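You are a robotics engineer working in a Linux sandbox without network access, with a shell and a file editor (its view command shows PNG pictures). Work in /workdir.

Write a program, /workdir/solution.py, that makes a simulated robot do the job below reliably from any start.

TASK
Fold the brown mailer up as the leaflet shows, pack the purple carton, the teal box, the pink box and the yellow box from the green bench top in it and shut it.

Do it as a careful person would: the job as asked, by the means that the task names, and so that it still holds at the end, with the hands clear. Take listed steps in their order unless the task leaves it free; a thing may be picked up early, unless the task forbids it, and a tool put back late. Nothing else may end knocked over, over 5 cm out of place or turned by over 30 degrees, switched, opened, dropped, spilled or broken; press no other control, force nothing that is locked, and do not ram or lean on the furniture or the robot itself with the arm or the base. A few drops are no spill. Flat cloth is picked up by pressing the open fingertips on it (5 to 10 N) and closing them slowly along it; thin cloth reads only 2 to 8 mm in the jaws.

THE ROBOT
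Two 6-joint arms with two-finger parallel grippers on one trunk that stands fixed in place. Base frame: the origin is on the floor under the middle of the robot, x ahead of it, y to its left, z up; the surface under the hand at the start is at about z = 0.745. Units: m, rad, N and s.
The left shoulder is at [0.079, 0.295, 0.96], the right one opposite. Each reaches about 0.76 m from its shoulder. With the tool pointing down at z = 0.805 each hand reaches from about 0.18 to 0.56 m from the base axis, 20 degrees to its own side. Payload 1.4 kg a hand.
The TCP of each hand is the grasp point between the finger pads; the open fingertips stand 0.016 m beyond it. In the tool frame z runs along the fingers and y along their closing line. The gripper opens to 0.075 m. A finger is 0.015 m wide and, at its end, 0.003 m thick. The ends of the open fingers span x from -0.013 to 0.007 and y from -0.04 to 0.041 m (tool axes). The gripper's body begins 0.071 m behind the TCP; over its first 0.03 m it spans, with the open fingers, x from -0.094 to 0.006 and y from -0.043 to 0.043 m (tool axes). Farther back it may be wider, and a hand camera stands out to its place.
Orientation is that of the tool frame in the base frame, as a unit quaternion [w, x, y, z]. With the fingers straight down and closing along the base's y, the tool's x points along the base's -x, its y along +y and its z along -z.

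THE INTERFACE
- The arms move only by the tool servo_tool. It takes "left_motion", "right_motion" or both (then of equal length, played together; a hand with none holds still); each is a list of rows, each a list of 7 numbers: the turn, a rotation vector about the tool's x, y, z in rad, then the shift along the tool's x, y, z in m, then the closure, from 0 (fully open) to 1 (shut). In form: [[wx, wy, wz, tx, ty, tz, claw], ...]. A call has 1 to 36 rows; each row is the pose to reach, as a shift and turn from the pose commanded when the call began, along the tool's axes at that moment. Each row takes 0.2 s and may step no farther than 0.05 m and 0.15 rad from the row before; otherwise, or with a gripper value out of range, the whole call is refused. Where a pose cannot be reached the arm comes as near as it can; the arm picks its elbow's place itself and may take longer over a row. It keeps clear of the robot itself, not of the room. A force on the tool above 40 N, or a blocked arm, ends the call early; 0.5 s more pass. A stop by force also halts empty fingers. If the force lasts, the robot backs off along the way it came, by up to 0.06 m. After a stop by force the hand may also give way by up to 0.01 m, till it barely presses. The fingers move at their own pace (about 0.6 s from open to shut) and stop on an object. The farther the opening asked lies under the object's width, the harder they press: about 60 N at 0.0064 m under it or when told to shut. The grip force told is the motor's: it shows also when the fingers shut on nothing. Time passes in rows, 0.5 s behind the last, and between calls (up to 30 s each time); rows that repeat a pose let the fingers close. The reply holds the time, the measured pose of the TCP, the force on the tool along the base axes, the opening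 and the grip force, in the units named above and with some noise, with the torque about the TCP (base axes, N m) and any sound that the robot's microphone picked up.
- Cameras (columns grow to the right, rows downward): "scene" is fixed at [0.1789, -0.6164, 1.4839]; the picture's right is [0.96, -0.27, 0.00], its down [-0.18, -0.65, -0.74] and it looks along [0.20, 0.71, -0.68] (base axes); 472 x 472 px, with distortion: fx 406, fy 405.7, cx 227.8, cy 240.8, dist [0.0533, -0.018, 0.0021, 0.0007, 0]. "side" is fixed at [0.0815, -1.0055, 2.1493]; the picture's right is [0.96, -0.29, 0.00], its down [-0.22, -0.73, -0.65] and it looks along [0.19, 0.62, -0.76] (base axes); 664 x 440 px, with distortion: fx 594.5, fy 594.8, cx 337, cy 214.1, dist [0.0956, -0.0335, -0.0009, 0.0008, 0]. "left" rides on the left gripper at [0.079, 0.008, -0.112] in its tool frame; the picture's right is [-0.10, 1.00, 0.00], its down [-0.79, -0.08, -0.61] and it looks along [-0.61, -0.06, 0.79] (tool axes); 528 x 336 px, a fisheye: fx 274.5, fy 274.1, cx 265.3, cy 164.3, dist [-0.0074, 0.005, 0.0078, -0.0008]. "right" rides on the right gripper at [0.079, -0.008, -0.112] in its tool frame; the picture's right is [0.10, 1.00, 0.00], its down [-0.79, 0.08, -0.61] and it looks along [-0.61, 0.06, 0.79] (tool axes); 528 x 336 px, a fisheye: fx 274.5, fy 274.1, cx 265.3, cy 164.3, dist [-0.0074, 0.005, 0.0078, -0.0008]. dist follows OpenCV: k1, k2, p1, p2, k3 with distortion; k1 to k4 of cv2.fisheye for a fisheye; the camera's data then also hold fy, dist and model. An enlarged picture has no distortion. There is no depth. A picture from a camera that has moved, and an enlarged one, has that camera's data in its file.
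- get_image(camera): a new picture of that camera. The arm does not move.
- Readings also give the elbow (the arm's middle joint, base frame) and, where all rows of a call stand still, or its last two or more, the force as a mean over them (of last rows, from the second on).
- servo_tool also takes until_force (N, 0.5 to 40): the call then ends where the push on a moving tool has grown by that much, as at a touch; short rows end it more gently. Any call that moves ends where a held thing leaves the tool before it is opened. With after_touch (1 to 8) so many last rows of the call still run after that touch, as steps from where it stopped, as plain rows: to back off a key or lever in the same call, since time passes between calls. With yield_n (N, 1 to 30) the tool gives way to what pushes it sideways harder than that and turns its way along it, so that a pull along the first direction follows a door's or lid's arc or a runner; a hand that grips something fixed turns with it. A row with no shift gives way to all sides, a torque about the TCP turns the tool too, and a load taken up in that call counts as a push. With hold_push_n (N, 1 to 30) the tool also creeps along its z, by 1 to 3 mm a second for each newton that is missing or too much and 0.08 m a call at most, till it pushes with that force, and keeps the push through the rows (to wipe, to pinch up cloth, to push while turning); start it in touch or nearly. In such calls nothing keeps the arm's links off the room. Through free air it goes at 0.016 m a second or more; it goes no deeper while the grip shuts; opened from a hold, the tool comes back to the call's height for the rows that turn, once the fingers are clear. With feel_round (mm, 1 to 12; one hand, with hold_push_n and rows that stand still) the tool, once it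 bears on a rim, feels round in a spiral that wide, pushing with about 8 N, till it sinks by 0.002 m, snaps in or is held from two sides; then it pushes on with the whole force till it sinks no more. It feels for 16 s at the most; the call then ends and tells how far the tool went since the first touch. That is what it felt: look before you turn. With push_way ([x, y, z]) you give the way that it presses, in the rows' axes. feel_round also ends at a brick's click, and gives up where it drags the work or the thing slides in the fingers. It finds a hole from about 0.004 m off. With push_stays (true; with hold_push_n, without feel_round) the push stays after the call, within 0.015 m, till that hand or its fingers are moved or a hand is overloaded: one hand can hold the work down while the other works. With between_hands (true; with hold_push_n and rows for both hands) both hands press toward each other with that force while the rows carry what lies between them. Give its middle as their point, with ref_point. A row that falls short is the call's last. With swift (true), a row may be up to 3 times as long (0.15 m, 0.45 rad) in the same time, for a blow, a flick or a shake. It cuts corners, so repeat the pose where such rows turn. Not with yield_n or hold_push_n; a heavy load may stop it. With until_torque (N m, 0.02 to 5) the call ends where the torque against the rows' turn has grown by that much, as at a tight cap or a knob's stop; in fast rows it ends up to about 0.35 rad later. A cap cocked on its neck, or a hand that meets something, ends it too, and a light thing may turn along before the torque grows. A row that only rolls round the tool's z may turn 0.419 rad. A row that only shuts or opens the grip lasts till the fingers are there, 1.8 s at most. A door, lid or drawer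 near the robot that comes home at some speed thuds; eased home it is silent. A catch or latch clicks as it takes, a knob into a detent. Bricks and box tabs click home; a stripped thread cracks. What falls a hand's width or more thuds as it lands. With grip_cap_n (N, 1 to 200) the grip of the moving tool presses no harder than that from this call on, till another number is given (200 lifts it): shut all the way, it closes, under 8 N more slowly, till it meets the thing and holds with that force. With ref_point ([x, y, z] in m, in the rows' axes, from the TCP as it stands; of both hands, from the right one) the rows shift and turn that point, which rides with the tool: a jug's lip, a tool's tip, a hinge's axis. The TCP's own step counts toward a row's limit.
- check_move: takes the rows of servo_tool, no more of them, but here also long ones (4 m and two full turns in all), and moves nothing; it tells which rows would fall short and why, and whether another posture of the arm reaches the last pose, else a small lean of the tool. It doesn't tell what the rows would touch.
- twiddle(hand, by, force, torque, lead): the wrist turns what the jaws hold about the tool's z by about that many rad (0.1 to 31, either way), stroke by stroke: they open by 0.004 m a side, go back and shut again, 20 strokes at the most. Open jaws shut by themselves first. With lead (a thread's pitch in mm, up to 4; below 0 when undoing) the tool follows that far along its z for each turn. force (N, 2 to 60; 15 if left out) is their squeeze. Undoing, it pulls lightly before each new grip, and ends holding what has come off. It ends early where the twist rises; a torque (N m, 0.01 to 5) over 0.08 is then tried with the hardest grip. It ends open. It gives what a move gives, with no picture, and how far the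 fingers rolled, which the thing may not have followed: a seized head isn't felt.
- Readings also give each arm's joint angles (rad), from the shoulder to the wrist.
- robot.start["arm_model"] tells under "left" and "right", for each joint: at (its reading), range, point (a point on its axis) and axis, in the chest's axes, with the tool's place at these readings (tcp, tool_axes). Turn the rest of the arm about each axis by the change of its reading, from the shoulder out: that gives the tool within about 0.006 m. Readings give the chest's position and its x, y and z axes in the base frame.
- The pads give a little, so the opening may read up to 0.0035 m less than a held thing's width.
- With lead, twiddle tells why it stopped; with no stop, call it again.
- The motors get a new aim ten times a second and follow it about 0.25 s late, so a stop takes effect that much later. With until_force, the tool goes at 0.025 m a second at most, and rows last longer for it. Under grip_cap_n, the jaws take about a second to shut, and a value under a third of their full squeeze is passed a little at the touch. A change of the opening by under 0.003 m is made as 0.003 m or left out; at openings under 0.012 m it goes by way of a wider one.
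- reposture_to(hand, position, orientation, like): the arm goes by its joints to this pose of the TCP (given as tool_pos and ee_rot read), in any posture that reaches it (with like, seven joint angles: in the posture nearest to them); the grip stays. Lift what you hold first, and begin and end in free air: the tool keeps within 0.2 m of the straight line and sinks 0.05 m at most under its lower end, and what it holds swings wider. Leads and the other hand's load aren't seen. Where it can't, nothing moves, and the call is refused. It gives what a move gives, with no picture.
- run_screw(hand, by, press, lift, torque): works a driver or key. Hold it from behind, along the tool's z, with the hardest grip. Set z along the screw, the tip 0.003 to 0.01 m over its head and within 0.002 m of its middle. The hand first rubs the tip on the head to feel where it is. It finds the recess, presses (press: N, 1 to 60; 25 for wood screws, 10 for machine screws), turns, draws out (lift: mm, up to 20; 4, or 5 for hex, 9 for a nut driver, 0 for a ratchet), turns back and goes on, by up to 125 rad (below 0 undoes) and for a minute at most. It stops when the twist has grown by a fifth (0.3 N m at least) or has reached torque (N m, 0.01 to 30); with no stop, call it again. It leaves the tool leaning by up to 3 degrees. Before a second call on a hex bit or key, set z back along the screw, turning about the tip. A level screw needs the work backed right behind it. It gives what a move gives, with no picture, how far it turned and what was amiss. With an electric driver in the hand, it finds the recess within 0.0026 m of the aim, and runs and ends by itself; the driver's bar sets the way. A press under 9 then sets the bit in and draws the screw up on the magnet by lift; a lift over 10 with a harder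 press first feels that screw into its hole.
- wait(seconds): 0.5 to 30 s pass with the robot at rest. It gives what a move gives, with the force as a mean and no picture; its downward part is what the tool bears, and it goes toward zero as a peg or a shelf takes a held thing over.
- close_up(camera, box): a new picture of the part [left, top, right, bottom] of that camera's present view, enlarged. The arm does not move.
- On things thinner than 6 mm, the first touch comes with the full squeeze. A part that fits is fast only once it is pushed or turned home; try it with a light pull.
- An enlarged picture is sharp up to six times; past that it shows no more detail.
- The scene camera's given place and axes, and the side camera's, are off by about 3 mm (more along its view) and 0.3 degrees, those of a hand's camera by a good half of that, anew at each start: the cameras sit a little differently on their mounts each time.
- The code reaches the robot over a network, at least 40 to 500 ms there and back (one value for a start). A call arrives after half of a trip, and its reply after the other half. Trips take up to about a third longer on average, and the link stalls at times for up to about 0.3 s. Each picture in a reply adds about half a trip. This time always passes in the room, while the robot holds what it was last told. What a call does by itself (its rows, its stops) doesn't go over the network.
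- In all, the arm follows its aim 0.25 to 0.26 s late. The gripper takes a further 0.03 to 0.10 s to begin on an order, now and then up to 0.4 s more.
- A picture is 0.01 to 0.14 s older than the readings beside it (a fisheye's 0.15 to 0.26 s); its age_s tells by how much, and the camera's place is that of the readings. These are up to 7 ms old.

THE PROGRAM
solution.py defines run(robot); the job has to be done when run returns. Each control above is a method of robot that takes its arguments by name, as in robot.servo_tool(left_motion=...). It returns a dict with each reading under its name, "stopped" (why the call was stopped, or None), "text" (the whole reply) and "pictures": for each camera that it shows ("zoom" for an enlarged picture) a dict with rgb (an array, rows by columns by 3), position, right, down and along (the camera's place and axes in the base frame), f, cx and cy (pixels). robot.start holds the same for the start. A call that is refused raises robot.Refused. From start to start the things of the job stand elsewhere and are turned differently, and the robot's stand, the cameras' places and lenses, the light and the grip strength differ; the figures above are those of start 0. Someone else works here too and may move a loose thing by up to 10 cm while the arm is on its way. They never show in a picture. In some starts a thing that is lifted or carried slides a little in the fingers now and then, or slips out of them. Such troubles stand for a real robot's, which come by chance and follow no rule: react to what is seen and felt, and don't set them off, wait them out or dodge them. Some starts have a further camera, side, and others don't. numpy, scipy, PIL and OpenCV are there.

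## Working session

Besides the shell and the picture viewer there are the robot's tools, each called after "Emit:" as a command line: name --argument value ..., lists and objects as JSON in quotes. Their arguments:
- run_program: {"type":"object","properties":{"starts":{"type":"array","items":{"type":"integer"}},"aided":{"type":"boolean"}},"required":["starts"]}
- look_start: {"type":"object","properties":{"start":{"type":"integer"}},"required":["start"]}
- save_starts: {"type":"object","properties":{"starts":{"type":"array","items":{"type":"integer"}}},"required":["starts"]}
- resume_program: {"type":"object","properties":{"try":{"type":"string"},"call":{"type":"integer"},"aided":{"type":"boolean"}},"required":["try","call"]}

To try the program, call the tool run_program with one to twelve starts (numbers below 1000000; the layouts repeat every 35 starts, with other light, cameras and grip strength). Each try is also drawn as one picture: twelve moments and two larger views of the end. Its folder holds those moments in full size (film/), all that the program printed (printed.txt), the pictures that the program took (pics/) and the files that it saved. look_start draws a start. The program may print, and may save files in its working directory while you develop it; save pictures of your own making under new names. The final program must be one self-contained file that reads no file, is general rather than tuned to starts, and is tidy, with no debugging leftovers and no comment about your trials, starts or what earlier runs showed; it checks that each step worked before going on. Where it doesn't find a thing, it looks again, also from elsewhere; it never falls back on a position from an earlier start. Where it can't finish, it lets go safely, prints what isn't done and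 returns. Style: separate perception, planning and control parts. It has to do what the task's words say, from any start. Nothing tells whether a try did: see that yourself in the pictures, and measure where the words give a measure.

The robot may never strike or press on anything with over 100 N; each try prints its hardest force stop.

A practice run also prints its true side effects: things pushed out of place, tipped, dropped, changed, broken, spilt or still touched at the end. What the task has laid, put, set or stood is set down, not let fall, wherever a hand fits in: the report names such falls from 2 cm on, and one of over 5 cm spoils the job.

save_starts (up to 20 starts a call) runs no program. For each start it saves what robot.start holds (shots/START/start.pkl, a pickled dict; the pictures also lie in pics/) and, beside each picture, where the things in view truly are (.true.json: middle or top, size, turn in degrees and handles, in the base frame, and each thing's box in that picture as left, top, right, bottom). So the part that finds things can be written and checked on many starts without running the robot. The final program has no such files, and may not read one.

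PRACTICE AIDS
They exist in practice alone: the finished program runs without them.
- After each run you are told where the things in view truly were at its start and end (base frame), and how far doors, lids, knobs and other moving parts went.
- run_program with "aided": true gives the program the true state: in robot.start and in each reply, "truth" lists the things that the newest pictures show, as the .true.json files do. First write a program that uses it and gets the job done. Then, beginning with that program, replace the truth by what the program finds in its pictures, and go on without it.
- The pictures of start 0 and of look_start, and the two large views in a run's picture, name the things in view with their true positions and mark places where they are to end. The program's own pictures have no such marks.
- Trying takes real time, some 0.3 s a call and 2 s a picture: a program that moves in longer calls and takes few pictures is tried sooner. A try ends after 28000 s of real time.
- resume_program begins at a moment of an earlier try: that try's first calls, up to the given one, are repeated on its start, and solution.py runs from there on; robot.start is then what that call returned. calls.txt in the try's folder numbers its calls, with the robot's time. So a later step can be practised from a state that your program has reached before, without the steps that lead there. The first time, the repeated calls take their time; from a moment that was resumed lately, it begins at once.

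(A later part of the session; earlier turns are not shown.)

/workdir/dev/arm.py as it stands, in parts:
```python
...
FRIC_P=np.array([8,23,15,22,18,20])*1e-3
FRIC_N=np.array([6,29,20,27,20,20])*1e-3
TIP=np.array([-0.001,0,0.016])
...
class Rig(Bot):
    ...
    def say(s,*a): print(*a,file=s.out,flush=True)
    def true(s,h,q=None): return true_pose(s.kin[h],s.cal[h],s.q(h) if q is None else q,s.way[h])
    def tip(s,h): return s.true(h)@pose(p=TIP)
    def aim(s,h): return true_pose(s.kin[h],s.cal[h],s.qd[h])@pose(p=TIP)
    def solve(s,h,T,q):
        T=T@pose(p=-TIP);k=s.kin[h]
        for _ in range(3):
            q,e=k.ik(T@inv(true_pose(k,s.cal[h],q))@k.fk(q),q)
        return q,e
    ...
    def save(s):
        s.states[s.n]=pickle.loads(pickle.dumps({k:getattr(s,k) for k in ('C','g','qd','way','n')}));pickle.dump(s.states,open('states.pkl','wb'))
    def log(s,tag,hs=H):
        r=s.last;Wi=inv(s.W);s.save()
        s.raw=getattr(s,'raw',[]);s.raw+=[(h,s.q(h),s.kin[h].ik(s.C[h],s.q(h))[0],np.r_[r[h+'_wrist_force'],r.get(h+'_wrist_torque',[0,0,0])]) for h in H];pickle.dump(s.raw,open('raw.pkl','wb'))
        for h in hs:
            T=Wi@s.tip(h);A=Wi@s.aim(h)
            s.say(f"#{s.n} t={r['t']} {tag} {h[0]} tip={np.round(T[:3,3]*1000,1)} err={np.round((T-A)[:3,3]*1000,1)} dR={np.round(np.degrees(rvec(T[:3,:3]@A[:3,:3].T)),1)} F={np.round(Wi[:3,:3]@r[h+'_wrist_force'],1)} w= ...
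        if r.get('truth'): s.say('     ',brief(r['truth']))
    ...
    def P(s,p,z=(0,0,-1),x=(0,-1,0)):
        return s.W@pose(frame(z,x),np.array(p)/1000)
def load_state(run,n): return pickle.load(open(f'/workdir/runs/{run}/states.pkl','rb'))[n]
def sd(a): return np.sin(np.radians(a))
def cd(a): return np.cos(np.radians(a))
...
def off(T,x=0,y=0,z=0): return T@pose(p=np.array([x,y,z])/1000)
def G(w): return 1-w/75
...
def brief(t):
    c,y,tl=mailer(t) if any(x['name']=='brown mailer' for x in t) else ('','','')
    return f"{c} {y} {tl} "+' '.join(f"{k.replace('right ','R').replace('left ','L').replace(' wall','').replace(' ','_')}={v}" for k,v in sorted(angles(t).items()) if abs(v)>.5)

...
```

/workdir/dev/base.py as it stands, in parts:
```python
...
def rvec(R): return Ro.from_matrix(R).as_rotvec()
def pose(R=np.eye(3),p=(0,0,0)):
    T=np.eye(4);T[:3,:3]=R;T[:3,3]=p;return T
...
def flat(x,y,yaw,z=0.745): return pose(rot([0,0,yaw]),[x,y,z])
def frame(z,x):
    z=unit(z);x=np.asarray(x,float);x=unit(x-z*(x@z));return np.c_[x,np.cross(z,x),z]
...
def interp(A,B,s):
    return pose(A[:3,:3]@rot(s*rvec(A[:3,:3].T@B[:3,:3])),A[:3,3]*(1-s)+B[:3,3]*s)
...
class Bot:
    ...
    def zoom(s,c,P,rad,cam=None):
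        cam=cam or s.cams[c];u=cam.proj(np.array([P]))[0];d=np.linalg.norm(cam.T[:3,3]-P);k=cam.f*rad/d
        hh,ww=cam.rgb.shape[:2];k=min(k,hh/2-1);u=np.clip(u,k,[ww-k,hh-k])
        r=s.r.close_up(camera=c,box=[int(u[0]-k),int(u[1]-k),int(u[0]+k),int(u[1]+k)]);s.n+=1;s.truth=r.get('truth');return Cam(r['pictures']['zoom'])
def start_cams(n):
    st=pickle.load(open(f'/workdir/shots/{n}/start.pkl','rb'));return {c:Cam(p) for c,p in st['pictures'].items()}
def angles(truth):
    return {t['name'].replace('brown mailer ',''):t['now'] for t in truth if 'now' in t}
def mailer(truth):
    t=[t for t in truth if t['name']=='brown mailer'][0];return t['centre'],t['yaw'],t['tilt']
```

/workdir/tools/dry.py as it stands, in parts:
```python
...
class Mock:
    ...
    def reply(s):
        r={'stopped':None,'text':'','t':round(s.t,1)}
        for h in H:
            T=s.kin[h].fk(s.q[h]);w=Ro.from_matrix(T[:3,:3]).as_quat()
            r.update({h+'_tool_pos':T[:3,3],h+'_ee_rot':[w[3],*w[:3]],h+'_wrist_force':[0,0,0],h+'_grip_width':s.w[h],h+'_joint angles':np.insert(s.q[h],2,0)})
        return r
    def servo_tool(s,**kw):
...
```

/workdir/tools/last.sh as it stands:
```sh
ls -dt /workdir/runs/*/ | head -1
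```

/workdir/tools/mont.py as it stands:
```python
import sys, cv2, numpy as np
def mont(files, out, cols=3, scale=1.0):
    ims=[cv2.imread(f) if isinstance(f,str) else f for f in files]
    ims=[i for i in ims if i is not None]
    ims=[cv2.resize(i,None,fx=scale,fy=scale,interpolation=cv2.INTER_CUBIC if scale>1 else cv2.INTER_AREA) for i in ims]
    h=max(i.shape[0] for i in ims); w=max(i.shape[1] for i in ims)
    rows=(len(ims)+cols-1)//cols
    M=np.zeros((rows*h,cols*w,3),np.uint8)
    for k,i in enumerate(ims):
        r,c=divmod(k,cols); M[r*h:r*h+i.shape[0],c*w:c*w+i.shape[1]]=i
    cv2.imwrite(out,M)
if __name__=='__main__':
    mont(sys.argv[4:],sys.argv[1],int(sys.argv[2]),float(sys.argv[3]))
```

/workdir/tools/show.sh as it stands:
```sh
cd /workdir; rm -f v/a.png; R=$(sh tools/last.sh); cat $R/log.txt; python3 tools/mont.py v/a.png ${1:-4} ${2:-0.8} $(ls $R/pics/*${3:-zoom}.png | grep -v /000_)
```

```bash
cd /workdir; sh tools/show.sh 4 0.7 | grep -v '  pic'
```

```text
#32 t=51.9  l tip=[-229.5  -17.2  146.8] err=[ 0.5  2.8 -3.2] dR=[ 0.6 -0.3 -0.2] F=[ 0.3  1.1 -4.2] w=0.0
#32 t=51.9  r tip=[  63.3 -129.5   31.4] err=[-1.7  0.5  1.4] dR=[-0.   0.3  0.2] F=[ 0.4 -0.8 -3.4] w=0.075
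      [0.458, -0.006, 0.746] -87.0 0 
#33 t=54.4  r tip=[ 27.8 -92.5   6. ] err=[-2.2 -1.  -0.3] dR=[-0.   0.5  0.5] F=[-1.1 -1.4  2.3] w=0.075
      [0.458, -0.006, 0.746] -87.0 0 
#34 t=56.6  r tip=[ 27.8 -92.   -0.7] err=[-2.2 -0.5 18. ] dR=[0.1 0.4 0.5] F=[ 0.2 -2.5 13.1] w=0.0748
      [0.458, -0.006, 0.746] -87.0 0 
#36 t=59.2  r tip=[ 28.2 -91.1  -0.9] err=[-1.8 -3.1 17.6] dR=[-0.5 -0.2  0.6] F=[ 3.8 -8.   9.3] w=0.0625
      [0.461, -0.006, 0.747] -87.0 0 front=1.4
#38 t=61.6  r tip=[ 27.  -82.2   0.6] err=[-3.   5.8 16.2] dR=[ 2.  0. -0.] F=[ 3.5 -6.5  8. ] w=0.0605
      [0.472, -0.005, 0.746] -87.0 0 front=3.6
#40 t=64.0  r tip=[ 26.7 -81.4   3.9] err=[-3.3  6.3 16.6] dR=[1.7 0.1 0. ] F=[ 3.4 -7.5  7.2] w=0.0605
      [0.472, -0.005, 0.746] -87.0 0 front=8.8
#42 t=66.9  r tip=[ 26.  -81.    8.3] err=[-4.   5.4 15.2] dR=[1.6 0.4 0.2] F=[ 4.  -7.2  6.5] w=0.0594
      [0.472, -0.005, 0.746] -87.0 0 
#44 t=69.8  r tip=[ 24.1 -77.   12.9] err=[-5.9  7.1 14.3] dR=[ 2.1  1.5 -0.2] F=[  9.3 -14.    7.3] w=0.059
      [0.472, -0.005, 0.747] -87.0 0 
!! reach  right 0.0855 [ 0.67  1.38  0.54  1.54  1.23 -1.06]
stopped in row 6 (right hand): the force on the tool passed its limit at 40 N (the readings are from after the stop); the commanded pose is now the measured one
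#46 t=72.6  r tip=[-49.7  27.9  33. ] err=[-1.5  0.  -0.9] dR=[ 0.2 -0.1 -0. ] F=[ 4.1 -5.   5.4] w=0.059
      [0.507, 0.026, 0.746] -90.0 0 front=1.1 Lfront_ear=0.7 Rfront_ear=0.6
!! reach  right 0.0362 [ 0.67  1.57  0.18  1.54  1.22 -1.06]
stopped in row 3 (right hand): the force on the tool passed its limit at 40 N (the readings are from after the stop); the commanded pose is now the measured one
#48 t=74.6  r tip=[-40.2  14.   18.6] err=[-2.1  1.1  2.2] dR=[0.5 0.1 0. ] F=[-1.4  2.3 -0.5] w=0.0748
      [0.506, 0.026, 0.746] -90.0 0 front=1.1 Lfront_ear=0.7 Rfront_ear=0.6
!! reach  right 0.0601 [ 0.67  1.45  0.15  1.54  1.22 -1.06]
stopped in row 3 (right hand): the force on the tool passed its limit at 40 N (the readings are from after the stop); the commanded pose is now the measured one
#49 t=76.2  r tip=[-40.2  13.4  15.1] err=[-0.4 -1.3 -2.5] dR=[-0.1 -0.3  0. ] F=[ 3.6 -5.4  2.8] w=0.0748
      [0.506, 0.026, 0.746] -90.0 0 front=1.1 Lfront_ear=0.7 Rfront_ear=0.6
```

View /workdir/v/a.png

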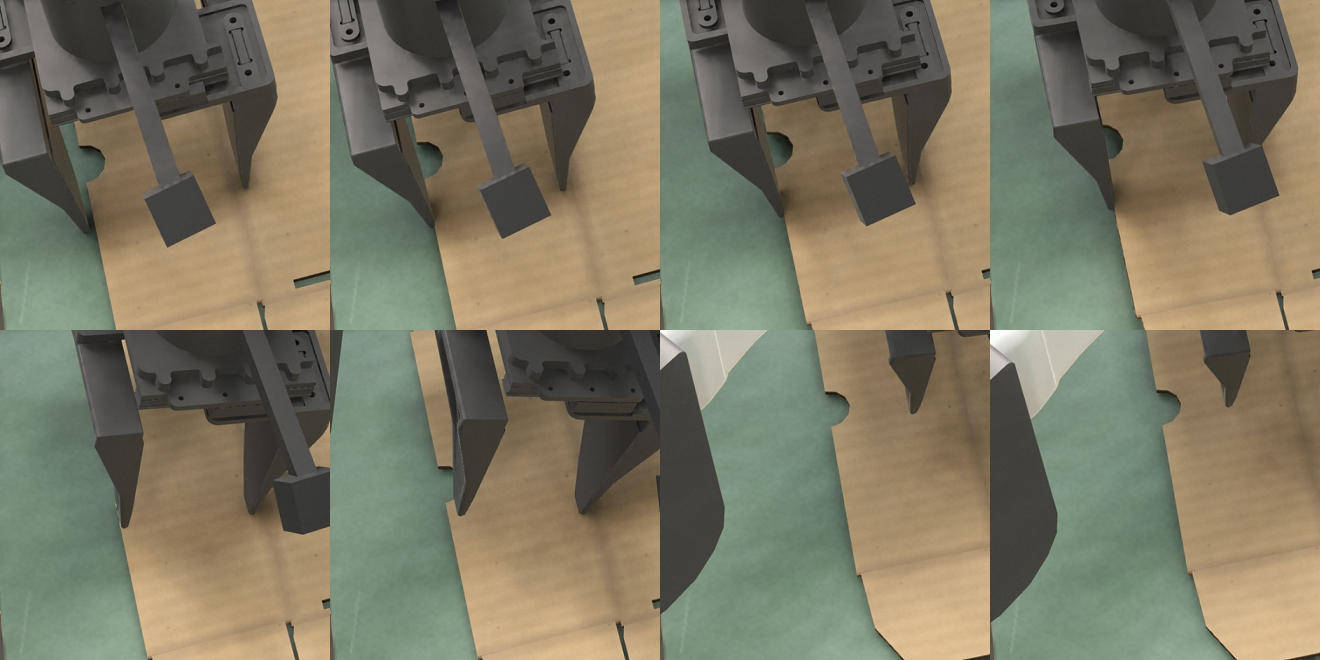

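```bash
cd /workdir; cat > tools/stiff.py <<'E'
import sys,glob; sys.path.insert(0,'/workdir/dev')
from arm import *
m=pickle.load(open('shots/0/start.pkl','rb'))['arm_model'];K={h:Kin(m[h]) for h in H}
D=[];T=[]
for f in glob.glob('runs/*/raw.pkl'):
    for h,q,qc,w in pickle.load(open(f,'rb')):
        _,Jm=K[h].jac(q);D.append(q-qc);T.append(Jm.T@w)
D=np.array(D);T=np.array(T)
for j in range(6):
    ok=np.abs(D[:,j])>.004;k=np.median(T[ok,j]/D[ok,j]);print(j,round(k,1),np.round(D[ok,j][:14]*1000),np.round(T[ok,j][:14],2))
k=K['right']
# reach for leaning tools
def reach(p,z,x,h='right'):
    best=9
    for q0 in ([.5,.5,1.6,.8,1.57,0],[.5,1,1,1,1.57,-1]):
        q,e=K[h].ik(pose(frame(z,x),p),q0,80)
        if e<best: best,qq=e,q
    return best,qq
for lean in (-45,-30,-15,0,15,30,45,60):
    print(lean,[ (round(x,2),round(reach([x,-.05,.765],[sd(lean),0,-cd(lean)],[0,-1,0])[1][3],2)) for x in np.arange(.15,.8,.05) if reach([x,-.05,.765],[sd(lean),0,-cd(lean)],[0,-1,0])[0]<1e-3])
print(k.P,k.A,k.T0,k.q0)
E
python3 tools/stiff.py | sed 's/np.float64//g'
```

```text
0 36.9 [ 5.  6.  5.  9.  5.  9.  5. 13.  5. 12. 10. 10.  7.  5.] [ 0.03 -0.03  0.04  0.63  0.09  0.57  0.25  0.89 -0.02  0.45  0.73  0.48  0.58 -0.21]
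1 22.6 [ 31.  25.  31. -26.  31. -68.  29. -61.  29. -60.  29. -56.  28. -55.] [ 1.28  1.14  1.24 -0.73  0.65 -4.74  1.33 -2.1   0.47 -2.08  0.76 -1.69  0.66 -1.21]
2 18.3 [ 28.  18.  26.  -9.  26. -21.  24.   5.  24.  12.  24.  22.   8.  22.] [ 0.44  0.97  0.57 -0.27  0.09 -2.02  0.3   1.18 -0.12  0.74  0.15 -0.01  1.4  -0.27]
3 13.2 [-43. -21. -33.  18. -33.  71. -33.  40. -33. -31.   4. -31.  -5. -31.] [-0.58  0.22 -0.36  0.17 -0.43  0.4  -0.75  1.93 -0.53 -0.47  1.77 -0.57  2.16 -0.69]
4 1.8 [-21.  15. -16.  13. -16.  15. -16.  15. -16.  44. -16.  39. -16.  31.] [-0.07 -0.18 -0.04 -0.13 -0.08  0.44 -0.14  0.05  0.    0.23  0.02  0.07 -0.02 -0.02]
5 4.5 [-24.  17. -11.  15. -11.  15. -11.  16. -11.  27. -11.  25. -11.  24.] [-0.02  0.22 -0.08  0.13 -0.05  0.05  0.    0.35 -0.05  0.4  -0.11  0.46 -0.05  0.49]
-45 [((0.15), (1.05)), ((0.2), (1.21)), ((0.25), (1.39))]
-30 [((0.15), (0.8)), ((0.2), (0.93)), ((0.25), (1.07)), ((0.3), (1.23)), ((0.35), (1.44))]
-15 [((0.15), (0.62)), ((0.2), (0.71)), ((0.25), (0.8)), ((0.3), (0.92)), ((0.35), (1.05)), ((0.4), (1.23))]
0 [((0.15), (0.48)), ((0.2), (0.52)), ((0.25), (0.57)), ((0.3), (0.64)), ((0.35), (0.73)), ((0.4), (0.84)), ((0.45), (0.99)), ((0.5), (1.27))]
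15 [((0.15), (0.39)), ((0.2), (0.37)), ((0.25), (0.36)), ((0.3), (0.38)), ((0.35), (0.43)), ((0.4), (0.49)), ((0.45), (0.59)), ((0.5), (0.72)), ((0.55), (0.93))]
30 [((0.15), (0.35)), ((0.2), (0.25)), ((0.25), (0.18)), ((0.3), (0.14)), ((0.35), (0.13)), ((0.4), (0.15)), ((0.45), (0.21)), ((0.5), (0.29)), ((0.55), (0.41)), ((0.6), (0.59))]
45 [((0.15), (0.38)), ((0.2), (0.18)), ((0.25), (0.01)), ((0.3), (-0.12)), ((0.35), (-0.19)), ((0.4), (-0.21)), ((0.45), (-0.19)), ((0.5), (-0.14)), ((0.55), (-0.06)), ((0.6), (0.07)), ((0.65), (0.25))]
60 [((0.15), (0.52)), ((0.2), (0.18)), ((0.25), (-0.17)), ((0.3), (-0.43)), ((0.35), (-0.59)), ((0.4), (-0.65)), ((0.45), (-0.65)), ((0.5), (-0.61)), ((0.55), (-0.53)), ((0.6), (-0.42)), ((0.65), (-0.28)), ((0.7), (-0.05))]
[[ 0.06   -0.3     0.9191]
 [ 0.0743 -0.2861  0.96  ]
 [ 0.1283 -0.2337  1.2131]
 [ 0.3089 -0.0584  1.1962]
 [ 0.3378 -0.0303  1.1226]
 [ 0.3103 -0.0581  1.0869]] [[ 0.      0.      1.    ]
 [-0.6965  0.7176  0.    ]
 [-0.6965  0.7176  0.    ]
 [-0.6965  0.7176  0.    ]
 [-0.7176 -0.6964 -0.0105]
 [ 0.022  -0.0076 -0.9997]] [[-0.9996 -0.0191  0.022   0.2692]
 [-0.0193  0.9998 -0.0076 -0.06  ]
 [-0.0219 -0.008  -0.9997  0.955 ]
 [ 0.      0.      0.      1.    ]] [0.7704 0.289  1.5888 1.2533 1.5916 0.751 ]
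```

```bash
cd /workdir; cat > tools/stiff.py <<'E'
import sys,glob; sys.path.insert(0,'/workdir/dev')
from arm import *
m=pickle.load(open('shots/0/start.pkl','rb'))['arm_model'];K={h:Kin(m[h]) for h in H}
for f in glob.glob('runs/017*/raw.pkl'):
    last=None
    for h,q,qc,w in pickle.load(open(f,'rb')):
        if h=='left' or (last is not None and np.allclose(last,w)): continue
        last=w;_,Jm=K[h].jac(q);print(np.round((q-qc)*1000),np.round(Jm.T@w,2),np.round(Jm[2],2),w)
E
python3 tools/stiff.py | sed 's/np.float64//g'
```

```text
[  6.  25.  18. -21.  15.  17.] [-0.03  1.14  0.97  0.22 -0.18  0.22] [ 0.   -0.33 -0.23 -0.05  0.07 -0.02] [-0.8  -0.4  -3.4   0.06 -0.11 -0.13]
[  9. -26.  -9.  18.  13.  15.] [ 0.63 -0.73 -0.27  0.17 -0.13  0.13] [ 0.   -0.39 -0.22 -0.01  0.04 -0.01] [-1.5   1.    2.3  -0.14  0.04 -0.1 ]
[  9. -68. -21.  71.  15.  15.] [ 0.57 -4.74 -2.02  0.4   0.44  0.05] [ 0.   -0.39 -0.21 -0.01  0.04 -0.01] [-2.5  -0.3  13.1  -0.17 -0.14 -0.05]
[ 13. -61.   5.  40.  15.  16.] [ 0.89 -2.1   1.18  1.93  0.05  0.35] [ 0.   -0.39 -0.21 -0.    0.04 -0.01] [-7.8  -4.2   9.3  -0.08 -0.15 -0.07]
[ 12. -60.  12.  -3.  44.  27.] [ 0.45 -2.08  0.74  1.52  0.23  0.4 ] [ 0.   -0.4  -0.21  0.    0.03 -0.  ] [-6.3  -3.8   8.   -0.02 -0.34 -0.17]
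[ 10. -56.   3.   4.  39.  25.] [ 0.73 -1.69  1.1   1.77  0.07  0.46] [ 0.   -0.4  -0.2   0.02  0.02  0.  ] [-7.3  -3.8   7.2  -0.03 -0.41 -0.16]
[ 10. -55.   8.  -5.  31.  24.] [ 0.48 -1.21  1.4   2.16 -0.02  0.49] [ 0.   -0.41 -0.18  0.05  0.01  0.01] [-7.   -4.4   6.5  -0.08 -0.23 -0.12]
[  7. -65.  23. -30.  20.  24.] [ 0.58 -0.73  2.74  3.55  0.04  0.53] [ 0.   -0.41 -0.17  0.08 -0.01  0.01] [-13.5  -10.     7.3    0.4   -0.87  -0.02]
[ -0.  14. -25.  14.   1.  -0.] [-0.2  -3.03 -1.22  0.29  0.18 -0.11] [ 0.   -0.53 -0.28 -0.02 -0.02  0.  ] [-4.8  -4.4   5.4   0.56 -1.04 -0.07]
[  0.   7. -13.   7.  -1.  -1.] [-0.17 -0.38 -0.7  -0.82  0.14 -0.16] [ 0.   -0.52 -0.26 -0.01 -0.02  0.  ] [ 2.2   1.5  -0.5   0.04 -0.19 -0.01]
[ -1.   7. -15.  10.   0.  -0.] [ 0.25 -0.55  0.64  1.33 -0.02  0.15] [ 0.   -0.52 -0.26 -0.01 -0.02  0.  ] [-5.2  -3.9   2.8   0.07 -0.23  0.02]
```

```bash
cd /workdir; python3 - <<'E'
import sys,json,glob; sys.path.insert(0,'dev')
from base import *
for n in range(35):
    t=json.load(open(f'shots/{n}/pics/000_scene.true.json'))
    t=t if isinstance(t,list) else t.get('things',t)
    if n==0: print(str(t)[:300])
    m=[x for x in t if x['name']=='brown mailer']
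    c=start_cams(n);s=c['scene']
    if m:
        m=m[0];ce=m.get('centre',m.get('middle'));print(n,ce[:2],m['yaw'],'px/mm',round(s.f/np.linalg.norm(s.T[:3,3]-ce)/1000,2),np.round(s.T[:3,3],1),'side' if 'side' in c else '',end=' | ' if n%2==0 else '\n')
E
```

```text
[{'name': 'brown mailer', 'centre': [0.436, 0.137, 0.746], 'size': [0.196, 0.118, 0.003], 'yaw': 158.0, 'tilt': 0, 'foot_top_z': [0.745, 0.748], 'box': [212, 225, 280, 260]}, {'name': 'purple carton', 'centre': [0.554, -0.167, 0.759], 'size': [0.028, 0.082, 0.028], 'yaw': 34.0, 'tilt': 0, 'foot_top_
0 [0.436, 0.137] 158.0 px/mm 0.37 [ 0.2 -0.6  1.5] side | 1 [0.339, 0.056] -81.0 px/mm 0.36 [0.8 0.5 1.6] side
2 [0.45, 0.015] -126.0 px/mm 0.46 [ 0.1 -1.   1.6] side | 3 [0.394, 0.023] -117.0 px/mm 0.69 [ 0.  -0.6  1.4] side
4 [0.328, 0.029] -97.0 px/mm 0.4 [ 0.8 -0.2  1.6] side | 5 [0.291, 0.012] -113.0 px/mm 0.41 [ 0.2 -0.7  1.5] side
6 [0.369, 0.018] -101.0 px/mm 0.23 [-0.8 -2.1  2.2] side | 7 [0.436, 0.059] -104.0 px/mm 0.37 [ 0.2 -0.6  1.6] side
8 [0.378, 0.107] -95.0 px/mm 0.38 [ 0.  -1.2  1.7] side | 9 [0.444, -0.113] -103.0 px/mm 0.44 [ 0.3 -0.7  1.6] side
10 [0.375, -0.067] -76.0 px/mm 0.44 [ 0.7 -0.6  1.6] side | 11 [0.421, 0.134] -107.0 px/mm 0.56 [ 0.7 -0.8  1.4] side
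12 [0.435, 0.003] -92.0 px/mm 0.35 [0.8 0.4 1.7] side | 13 [0.358, 0.012] -88.0 px/mm 0.41 [ 0.2 -0.6  1.5] side
14 [0.421, -0.035] -95.0 px/mm 0.42 [ 0.1 -0.8  2. ] side | 15 [0.439, -0.038] -71.0 px/mm 0.45 [ 0.4 -0.7  1.4] side
16 [0.32, 0.119] -87.0 px/mm 0.41 [ 0.7 -0.3  1.6] side | 17 [0.445, 0.061] -72.0 px/mm 0.37 [ 0.2 -0.5  1.6] side
18 [0.358, -0.069] -100.0 px/mm 0.45 [ 0.8 -0.4  1.7] side | 19 [0.434, -0.046] -60.0 px/mm 0.46 [ 0.1 -0.9  1.8] side
20 [0.465, 0.114] -84.0 px/mm 0.48 [ 0.7 -0.4  1.6] side | 21 [0.319, -0.107] -91.0 px/mm 0.49 [ 0.2 -0.3  1.7] side
22 [0.437, -0.048] -65.0 px/mm 0.41 [ 0.  -0.6  1.4] side | 23 [0.318, 0.058] -88.0 px/mm 0.5 [ 0.7 -0.3  1.6] side
24 [0.458, -0.006] -87.0 px/mm 0.44 [ 0.4 -0.5  1.5] side | 25 [0.355, 0.199] -163.0 px/mm 0.35 [ 0.4 -0.6  1.5] side
26 [0.321, 0.026] -58.0 px/mm 0.38 [ 0.1 -0.7  1.4] side | 27 [0.297, 0.01] -70.0 px/mm 0.38 [ 0.2 -0.6  1.5] side
28 [0.412, 0.019] -72.0 px/mm 0.47 [ 0.2 -0.6  1.4] side | 29 [0.448, 0.081] -77.0 px/mm 0.45 [ 0.3 -0.6  1.6] side
30 [0.377, 0.115] -79.0 px/mm 0.52 [ 0.5 -0.7  1.5] side | 31 [0.396, 0.115] -91.0 px/mm 0.41 [ 0.6 -0.4  1.6] side
32 [0.3, 0.05] -126.0 px/mm 0.39 [0.7 0.5 1.6] side | 33 [0.377, 0.038] -110.0 px/mm 0.47 [ 0.5 -0.6  1.5] side
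34 [0.317, 0.09] -112.0 px/mm 0.43 [0.7 0.5 1.6] side | 
```

```bash
cd /workdir; cat > dev/rig.py <<'E'
from arm import *
KP=np.array([80,80,80,10,10,10.])
class Abort(Exception): pass
class Wp:
    """fingertip pose, opening (mm), force (base axes) exerted at tool point `at` (mm from the tip centre), extra torque"""
    def __init__(s,T,w=None,F=(0,0,0),at=(0,0,0),M=(0,0,0)):
        s.T=T;s.w=w;F=np.asarray(F,float);s.wr=np.r_[F,np.cross(T[:3,:3]@(TIP+np.array(at)/1000),F)+M]
class Rig2(Rig):
    def __init__(s,robot,cal,state=None):
        super().__init__(robot,cal,state);s.wr={h:np.zeros(6) for h in H};s.bias={h:np.zeros(6) for h in H};s.W=None;s.truth=robot.start.get('truth')
        if state: s.wr,s.W,s.bias=state['wr'],state['W'],state['bias']
        s.t0=time.time()
    def save(s):
        s.states[s.n]=pickle.loads(pickle.dumps({k:getattr(s,k) for k in ('C','g','qd','way','n','wr','W','bias')}));pickle.dump(s.states,open('states.pkl','wb'))
    def track(s):
        if s.truth and any(x['name']=='brown mailer' for x in s.truth):
            c,y,_=mailer(s.truth);s.W=flat(c[0],c[1],np.radians(y))
    def ang(s): return {k.replace('right ','R').replace('left ','L').replace(' wall','').replace(' ','_'):v for k,v in angles(s.truth or []).items()}
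    def D(s,v): return s.W[:3,:3]@np.asarray(v,float)
    def force(s,h):
        q=s.q(h);qc=s.kin[h].ik(s.C[h],q)[0];way=s.way[h];tau=KP*(qc-q-way*np.where(way>0,FRIC_P,FRIC_N));Jm=s.kin[h].jac(q)[1]
        w=1/(KP*FRIC_P);return np.linalg.lstsq(Jm[:3].T*w[:,None],tau*w,rcond=None)[0]
    def go(s,v=0.15,w=0.7,tag='',hold=0,quiet=False,df=6,**kw):
        paths={h:kw.pop(h) for h in H if h in kw};paths={h:(p if isinstance(p,list) else [p]) for h,p in paths.items()}
        cur={h:(s.aim(h),s.wr[h],s.g[h]) for h in paths};R={h:[] for h in paths}
        for i in range(max(len(p) for p in paths.values())):
            nxt={}
            for h,p in paths.items():
                e=p[min(i,len(p)-1)];e=e if isinstance(e,Wp) else Wp(e);nxt[h]=(e.T,e.wr,cur[h][2] if e.w is None else G(e.w))
            k=1
            for h in paths:
                d=inv(cur[h][0])@nxt[h][0];k=max(k,int(np.ceil(max(np.linalg.norm(d[:3,3])/(v*.2),np.linalg.norm(rvec(d[:3,:3]))/(w*.2),np.linalg.norm((cur[h][1]-nxt[h][1])[:3])/df)-1e-6)))
            for h in paths: R[h]+=[(interp(cur[h][0],nxt[h][0],j/k),cur[h][1]+(nxt[h][1]-cur[h][1])*j/k,nxt[h][2]) for j in range(1,k+1)]
            cur=nxt
        out={}
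        for h in R:
            q=s.qd[h];way=s.way[h].copy();out[h]=[];ref=q.copy()
            for T,wr,g in R[h]:
                qn,e=s.solve(h,T,q)
                if e>2e-3: s.say('!! reach',tag,h,round(e,4),np.round(qn,2));raise Abort
                d=qn-ref;mv=np.abs(d)>.0015;way[mv]=np.sign(d[mv]);ref[mv]=qn[mv];q=qn
                qc=q+way*(np.where(way>0,FRIC_P,FRIC_N)+s.cal[h][9])+s.kin[h].jac(q)[1].T@wr/KP+s.bias[h]
                if (qc<s.kin[h].rng[:,0]).any() or (qc>s.kin[h].rng[:,1]).any(): s.say('!! limit',tag,h,np.round(qc,2));raise Abort
                out[h].append((s.kin[h].fk(qc),g,q,way.copy(),wr))
            out[h]+=[out[h][-1]]*hold
        o2={h:[] for h in out};cur=dict(s.C)
        for i in range(len(next(iter(out.values())))):
            Dl=[inv(cur[h])@out[h][i][0] for h in out];k=int(max(max(np.linalg.norm(d[:3,3])/.049,np.linalg.norm(rvec(d[:3,:3]))/.148) for d in Dl))+1
            for h in out: o2[h]+=[(interp(cur[h],out[h][i][0],j/k),*out[h][i][1:]) for j in range(1,k+1)];cur[h]=out[h][i][0]
        n=len(next(iter(o2.values())))
        for a in range(0,n,36):
            args={}
            for h in o2:
                Ci=inv(s.C[h]);args[h+'_motion']=[[*rvec((Ci@e[0])[:3,:3]).tolist(),*(Ci@e[0])[:3,3].tolist(),float(e[1])] for e in o2[h][a:a+36]]
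            r=s.r.servo_tool(**args,**kw);s.last=r;s.n+=1;s.truth=r.get('truth')
            for h in o2: s.C[h],s.g[h],s.qd[h],s.way[h],s.wr[h]=o2[h][min(a+36,n)-1]
            if r['stopped'] or 'out of reach' in r['text']:
                for h in o2: s.C[h]=s.M(h);s.qd[h]=s.q(h);s.wr[h]=np.zeros(6)
                s.log(tag,list(o2));s.say(r['stopped'])
                if 'until_force' not in kw: raise Abort
                return r
        s.save()
        if not quiet: s.log(tag,list(o2))
        return r
    def log(s,tag,hs=H):
        r=s.last;Wi=inv(s.W);s.save();f=lambda v,d=0:'('+' '.join(f'{x:.{d}f}' for x in v)+')';L=[]
        for h in hs:
            T=Wi@s.tip(h);A=Wi@s.aim(h)
            L.append(f"{h[0]}{f(T[:3,3]*1000)} e{f((T-A)[:3,3]*1000)} r{f(np.degrees(rvec(T[:3,:3]@A[:3,:3].T)))} F{f(Wi[:3,:3]@s.force(h),1)} w{r[h+'_grip_width']*1000:.1f}")
        b=brief(r['truth']) if r.get('truth') else '';same=b==getattr(s,'lastb',None);s.lastb=b
        s.say(f"#{s.n} {tag}",*L,'' if same else '| '+b,*[l for l in r['text'].split('\n') if not l.startswith(('t:','left_','right_','left joints','right joints','chest','stops so far')) and l not in (r['stopped'] or '')])
    def see(s,P=(0,0,20),rad=200,c='scene'):
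        cam=s.zoom(c,tf(s.W,np.array(P)/1000),rad/1000);s.save();return cam
    def F(s,p,z,x,w,toward,**k):
        """waypoint that puts the pad of the finger lying on the side `toward` at p"""
        T=s.P(p,z,x);sg=np.sign(T[:3,1]@s.D(toward));F=s.D(k.pop('F',(0,0,0)))
        return Wp(off(T,y=-sg*w/2),k.pop('grip',w),F=F,at=(0,sg*w/2,0),**k)
    def T(s,p,z=(0,0,-1),x=(0,-1,0),w=None,F=(0,0,0)): return Wp(s.P(p,z,x),w,F=s.D(F))
def start(robot,n,resume=None):
    b=Rig2(robot,pickle.load(open(f'/workdir/dev/c{n}.pkl','rb')),load_state(*resume) if resume else None);b.cams=start_cams(n)
    if b.W is None:
        t=json.load(open(f'/workdir/shots/{n}/pics/000_scene.true.json'));c,y,_=mailer(t);b.W=flat(c[0],c[1],np.radians(y))
    return b
def guarded(f):
    def run(robot):
        try: f(robot)
        except Abort: pass
    return run
def lean(a,d): 
    """tool z that points down and by a degrees toward the horizontal direction d"""
    return np.array([d[0]*sd(a),d[1]*sd(a),-cd(a)])
E
cat > solution.py <<'E'
import sys; sys.path.insert(0,'/workdir/dev')
from rig import *
RESUME=None
@guarded
def run(robot):
    b=start(robot,13,RESUME)
    F=lambda t,N,w=75,z=0,y=-54,grip=None: b.F([30,y,2.8+z],lean(2.3-t,(0,1)),(1,0,0),w,(0,1,0),F=(0,0,-N),grip=w if grip is None else grip)
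    b.go(left=b.T([-230,-20,150]),right=F(0,0,z=60))
    b.go(right=F(0,0,z=5),v=.06,hold=1)
    b.go(right=F(0,20),v=.03,hold=1,tag='press')
    S=lambda: b.see((30,-90,20),80)
    S()
    b.go(right=F(0,20,70,grip=0),hold=5,grip_cap_n=7,tag='pinch')
    S()
    for t in (5,10,20,30,40):
        b.go(right=F(t,20,70,grip=0),v=.02,w=.15,tag=t);S()
    b.go(right=F(40,20,75),hold=2)
    b.go(right=F(30,0,75,z=40));S()
E
sed -i "s/+'_grip_width':s.w\[h\]/+'_grip_width':s.w[h]/" tools/dry.py; python3 tools/dry.py 13
```

```text
Traceback (most recent call last):
  File "/workdir/tools/dry.py", line 32, in <module>
    m['run'](Mock(int(sys.argv[1]),st))
    ~~~~~~~~^^^^^^^^^^^^^^^^^^^^^^^^^^^
  File "/workdir/dev/rig.py", line 86, in run
    try: f(robot)
         ~^^^^^^^
  File "/workdir/solution.py", line 6, in run
    b=start(robot,13,RESUME)
  File "/workdir/dev/rig.py", line 82, in start
    t=json.load(open(f'/workdir/shots/{n}/pics/000_scene.true.json'));c,y,_=mailer(t);b.W=flat(c[0],c[1],np.radians(y))
                                                                            ~~~~~~^^^
  File "/workdir/dev/base.py", line 113, in mailer
    t=[t for t in truth if t['name']=='brown mailer'][0];return t['centre'],t['yaw'],t['tilt']
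                           ~^^^^^^^^
TypeError: string indices must be integers, not 'str'
```

```bash
cd /workdir; sed -i "s/000_scene.true.json'));c,y/000_scene.true.json'))['things'];c,y/" dev/rig.py; python3 tools/dry.py 13
```

```text
!! reach 40 right 0.0026 [ 0.77  1.17  0.97  1.54  1.15 -0.95]
!! reach 40 right 0.0026 [ 0.77  1.17  0.97  1.54  1.15 -0.95]
```

```bash
cd /workdir; sed -i 's/\[30,y,2.8+z\]/[60,y,2.8+z]/; s/(30,-90,20)/(60,-90,20)/; s/30,40):/30,36):/; s/F(40,20,75)/F(36,20,75)/' solution.py; python3 tools/dry.py 13
```

```text
#18  r(52 -79 55) e(-8 8 -6) r(2 2 0) F(1.0 -0.9 1.6) w75.0 
```

Emit:
run_program --starts '[13]' --aided true

```text
start 13: the program ran to its end; ended at 25 s after 19 calls; force stops 0; side effects: none; picture: runs/018_start13/film.png
truly, at the start (base frame, m): brown mailer middle [0.358, 0.012, 0.746], turned -88.0 degrees; purple carton middle [0.248, -0.214, 0.759], turned -167.0 degrees; brown mailer inside top [0.362, 0.012, 0.748], turned -88.0 degrees; teal box middle [0.576, -0.26, 0.753], turned 118.0 degrees; pink box middle [0.549, 0.268, 0.753], turned 174.0 degrees; yellow box middle [0.283, 0.4, 0.753], turned -53.0 degrees; brown mailer right front ear middle [0.27, -0.112, 0.746], turned to -0.0 degrees (shut 90.0, open 0.0); brown mailer right outer wall middle [0.362, -0.121, 0.746], turned to -0.0 degrees (shut 90.0, open 0.0); brown mailer right wall top middle [0.363, -0.158, 0.746], turned to 0.0 degrees (shut 90.0, open 0.0); brown mailer front wall middle [0.266, 0.009, 0.746], turned to 0.0 degrees (shut 90.0, open 0.0); brown mailer right inner wall middle [0.364, -0.195, 0.746], turned to 0.0 degrees (shut 90.0, open 0.0); brown mailer right back ear middle [0.453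, -0.107, 0.746], turned to 0.0 degrees (shut 90.0, open 0.0); brown mailer back wall middle [0.451, 0.014, 0.746], turned to -0.0 degrees (shut 90.0, open 0.0); brown mailer left front ear middle [0.263, 0.131, 0.746], turned to -0.0 degrees (shut 90.0, open 0.0); brown mailer left outer wall middle [0.355, 0.144, 0.746], turned to -0.0 degrees (shut 90.0, open 0.0); brown mailer left wall top middle [0.354, 0.182, 0.746], turned to 0.0 degrees (shut 90.0, open 0.0)
truly, at the end (base frame, m): brown mailer middle [0.36, 0.014, 0.747], turned -88.0 degrees; purple carton middle [0.248, -0.214, 0.759], turned -167.0 degrees; brown mailer inside top [0.364, 0.014, 0.748], turned -88.0 degrees; teal box middle [0.576, -0.26, 0.753], turned 118.0 degrees; pink box middle [0.549, 0.268, 0.753], turned 174.0 degrees; yellow box middle [0.283, 0.4, 0.753], turned -53.0 degrees; brown mailer front wall middle [0.267, 0.011, 0.75], turned to 6.6 degrees (shut 90.0, open 0.0); brown mailer right front ear middle [0.272, -0.11, 0.75], turned to 0.0 degrees (shut 90.0, open 0.0); brown mailer right outer wall middle [0.364, -0.118, 0.747], turned to 0.2 degrees (shut 90.0, open 0.0); brown mailer right wall top middle [0.365, -0.156, 0.747], turned to -0.1 degrees (shut 90.0, open 0.0); brown mailer left inner wall middle [0.353, 0.221, 0.747], turned to -0.0 degrees (shut 90.0, open 0.0); brown mailer left wall top middle [0.354, 0.184, 0.747], turned to -0.0 degrees (shut 90.0, open 0.0); brown mailer right inner wall middle [0.367, -0.192, 0.747], turned to -0.1 degrees (shut 90.0, open 0.0); brown mailer back wall middle [0.453, 0.017, 0.747], turned to -0.1 degrees (shut 90.0, open 0.0); brown mailer left front ear middle [0.265, 0.132, 0.75], turned to 0.0 degrees (shut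 90.0, open 0.0); brown mailer left outer wall middle [0.356, 0.147, 0.747], turned to 0.0 degrees (shut 90.0, open 0.0)
truly, parts that move: brown mailer right front ear turns from 90 (shut) to 0 (open) degrees: -0 at the start, -0 to -0 on the way, 0 at the end; brown mailer right outer wall turns from 90 (shut) to 0 (open) degrees: -0 at the start, -0 to 0.7 on the way, 0.2 at the end; brown mailer right wall top turns from 90 (shut) to 0 (open) degrees: 0 at the start, -0.1 to 0 on the way, -0.1 at the end; brown mailer front wall turns from 90 (shut) to 0 (open) degrees: 0 at the start, 0 to 20.8 on the way, 6.6 at the end; brown mailer right inner wall turns from 90 (shut) to 0 (open) degrees: 0 at the start, -0.1 to 0 on the way, -0.1 at the end; brown mailer right back ear turns from 90 (shut) to 0 (open) degrees: 0 at the start, 0 to 0 on the way, 0 at the end; brown mailer back wall turns from 90 (shut) to 0 (open) degrees: -0 at the start, -0.3 to -0 on the way, -0.1 at the end; brown mailer left front ear turns from 90 (shut) to 0 (open) degrees: -0 at the start, -0 to -0 on the way, 0 at the end
```

```bash
cd /workdir; sh tools/show.sh 4 0.6
```

```text
#1  l(-231 -22 149) e(-1 -2 -1) r(-0 0 -0) F(0.1 0.3 1.5) w75.1 r(60 -93 59) e(-0 -1 -2) r(-0 -0 -1) F(0.1 0.3 0.2) w75.1 | [0.358, 0.012, 0.746] -88.0 0 
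#2  r(61 -94 3) e(1 -2 -4) r(-0 0 0) F(0.0 -0.1 2.5) w75.1 
#3 press r(61 -96 -0) e(1 -4 -2) r(-1 -0 1) F(0.4 -2.9 -20.7) w75.1 
#5 pinch r(62 -95 -1) e(2 -6 -2) r(-1 -1 1) F(0.7 -2.4 -22.8) w70.7 | [0.357, 0.012, 0.747] -88.0 0 Router=0.7
#7 5 r(62 -94 2) e(2 -5 -2) r(-1 -1 1) F(0.6 -2.7 -22.2) w70.7 | [0.357, 0.012, 0.747] -88.0 0 front=4.9 Router=0.7
#9 10 r(62 -94 5) e(2 -5 -3) r(-1 -1 1) F(0.3 -2.5 -20.3) w70.6 | [0.358, 0.012, 0.746] -88.0 0 front=10.3 Router=0.7
#11 20 r(61 -91 11) e(1 -4 -2) r(-0 -1 1) F(0.0 -1.9 -18.7) w70.0 | [0.358, 0.012, 0.746] -88.0 0 front=20.8 Router=0.7
#13 30 r(60 -85 14) e(0 0 -5) r(-0 0 0) F(-0.2 -1.4 -17.7) w56.9 | [0.358, 0.012, 0.747] -88.0 0 front=7.4
#15 36 r(59 -71 5) e(-1 13 -17) r(2 1 1) F(-0.5 -2.1 -16.1) w13.1 | [0.355, 0.013, 0.747] -89.0 0 front=7.4
#17  r(57 -94 21) e(-3 -9 -2) r(-2 1 -1) F(0.4 0.8 -16.6) w74.0 | [0.355, 0.013, 0.747] -89.0 0 front=6.6 Router=0.6
#18  r(52 -81 56) e(-8 7 -4) r(2 2 0) F(1.1 -0.3 3.0) w75.1 | [0.36, 0.014, 0.747] -88.0 0 front=6.6
```

View /workdir/v/a.png

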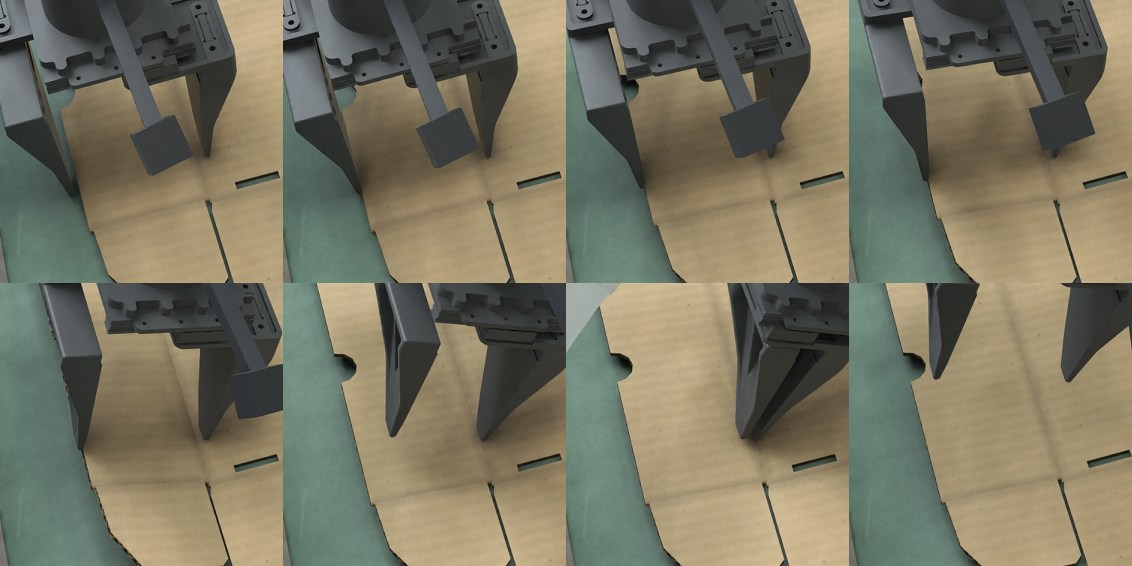

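```bash
cd /workdir; cat > solution.py <<'E'
import sys; sys.path.insert(0,'/workdir/dev')
from rig import *
RESUME=('018_start13',2)
@guarded
def run(robot):
    b=start(robot,13,RESUME)
    F=lambda t,N,w=75,z=0,y=-54,grip=None: b.F([60,y,2.8+z],lean(2.3-t,(0,1)),(1,0,0),w,(0,1,0),F=(0,0,-N),grip=w if grip is None else grip)
    S=lambda: b.see((60,-80,30),90)
    b.go(right=F(0,22),v=.03,hold=1,tag='press')
    W=lambda: b.last['right_grip_width']*1000
    for i in range(4):
        w0=75 if i==0 else min(75,w+12)
        if i: 
            b.go(right=F(32,22,w0),hold=1,tag='open');b.go(right=F(0,22,w0),tag='back',w=.4)
        b.go(right=F(0,22,w0-4,grip=w0-14),hold=4,grip_cap_n=10,tag='pinch');w=W()
        if w<w0-12:
            b.go(right=F(0,22,w0-14,grip=w0-28),hold=4,tag='pinch2');w=W()
        S()
        b.go(right=[F(t,22,w,grip=w-8) for t in (8,16,24,32)],w=.4,tag='turn');S()
    b.go(right=F(16,15,w,grip=w-8),w=.4)
    b.go(right=[F(16,15,x,y=-56) for x in (25,15,5,0)],w=.4,hold=3,tag='clamp');S()
    b.go(right=F(16,10,30,y=-56),hold=2,tag='open')
    b.go(right=F(8,0,50,z=80,y=-35));S()
E
python3 tools/dry.py 13
```

```text
#34  r(60 -60 85) e(-0 -0 -0) r(-0 -0 -0) F(0.0 0.0 0.0) w50.0 
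```

Emit:
resume_program --try "018_start13" --call 2 --aided true

```text
start 13: the program ran to its end; ended at 48 s after 29 calls; force stops 0; side effects: none; picture: runs/019_start13/film.png
truly, at the start (base frame, m): brown mailer middle [0.358, 0.012, 0.746], turned -88.0 degrees; purple carton middle [0.248, -0.214, 0.759], turned -167.0 degrees; brown mailer inside top [0.362, 0.012, 0.748], turned -88.0 degrees; teal box middle [0.576, -0.26, 0.753], turned 118.0 degrees; pink box middle [0.549, 0.268, 0.753], turned 174.0 degrees; yellow box middle [0.283, 0.4, 0.753], turned -53.0 degrees; brown mailer right front ear middle [0.27, -0.112, 0.746], turned to -0.0 degrees (shut 90.0, open 0.0); brown mailer right outer wall middle [0.362, -0.121, 0.746], turned to -0.0 degrees (shut 90.0, open 0.0); brown mailer right wall top middle [0.363, -0.158, 0.746], turned to 0.0 degrees (shut 90.0, open 0.0); brown mailer front wall middle [0.266, 0.009, 0.746], turned to 0.0 degrees (shut 90.0, open 0.0); brown mailer right inner wall middle [0.364, -0.195, 0.746], turned to 0.0 degrees (shut 90.0, open 0.0); brown mailer right back ear middle [0.453, -0.107, 0.746], turned to 0.0 degrees (shut 90.0, open 0.0); brown mailer back wall middle [0.451, 0.014, 0.746], turned to -0.0 degrees (shut 90.0, open 0.0); brown mailer left front ear middle [0.263, 0.131, 0.746], turned to -0.0 degrees (shut 90.0, open 0.0); brown mailer left outer wall middle [0.355, 0.144, 0.746], turned to -0.0 degrees (shut 90.0, open 0.0); brown mailer left wall top middle [0.354, 0.182, 0.746], turned to 0.0 degrees (shut 90.0, open 0.0)
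truly, at the end (base frame, m): brown mailer middle [0.378, 0.012, 0.746], turned -89.0 degrees; purple carton middle [0.248, -0.214, 0.759], turned -167.0 degrees; brown mailer inside top [0.382, 0.012, 0.748], turned -89.0 degrees; teal box middle [0.576, -0.26, 0.753], turned 118.0 degrees; pink box middle [0.549, 0.268, 0.753], turned 174.0 degrees; yellow box middle [0.283, 0.4, 0.753], turned -53.0 degrees; brown mailer front wall middle [0.288, 0.011, 0.759], turned to 22.4 degrees (shut 90.0, open 0.0); brown mailer right front ear middle [0.29, -0.11, 0.759], turned to 0.0 degrees (shut 90.0, open 0.0); brown mailer right outer wall middle [0.379, -0.12, 0.747], turned to 0.0 degrees (shut 90.0, open 0.0); brown mailer left inner wall middle [0.375, 0.219, 0.747], turned to -0.0 degrees (shut 90.0, open 0.0); brown mailer right wall top middle [0.38, -0.158, 0.747], turned to -0.0 degrees (shut 90.0, open 0.0); brown mailer left wall top middle [0.376, 0.182, 0.747], turned to -0.0 degrees (shut 90.0, open 0.0); brown mailer left front ear middle [0.287, 0.132, 0.759], turned to -0.0 degrees (shut 90.0, open 0.0); brown mailer left outer wall middle [0.376, 0.145, 0.747], turned to 0.0 degrees (shut 90.0, open 0.0); brown mailer right inner wall middle [0.38, -0.194, 0.747], turned to -0.0 degrees (shut 90.0, open 0.0); brown mailer back wall middle [0.471, 0.013, 0.746], turned to -0.0 degrees (shut 90.0, open 0.0)
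truly, parts that move: brown mailer right front ear turns from 90 (shut) to 0 (open) degrees: -0 at the start, -0 to -0 on the way, 0 at the end; brown mailer right outer wall turns from 90 (shut) to 0 (open) degrees: -0 at the start, -0 to 0.3 on the way, 0 at the end; brown mailer right wall top turns from 90 (shut) to 0 (open) degrees: 0 at the start, 0 to 0 on the way, -0 at the end; brown mailer front wall turns from 90 (shut) to 0 (open) degrees: 0 at the start, 0 to 46.7 on the way, 22.4 at the end; brown mailer right inner wall turns from 90 (shut) to 0 (open) degrees: 0 at the start, 0 to 0 on the way, -0 at the end; brown mailer right back ear turns from 90 (shut) to 0 (open) degrees: 0 at the start, 0 to 0 on the way, 0 at the end; brown mailer back wall turns from 90 (shut) to 0 (open) degrees: -0 at the start, -0 to -0 on the way, -0 at the end; brown mailer left front ear turns from 90 (shut) to 0 (open) degrees: -0 at the start, -0 to -0 on the way, -0 at the end
```

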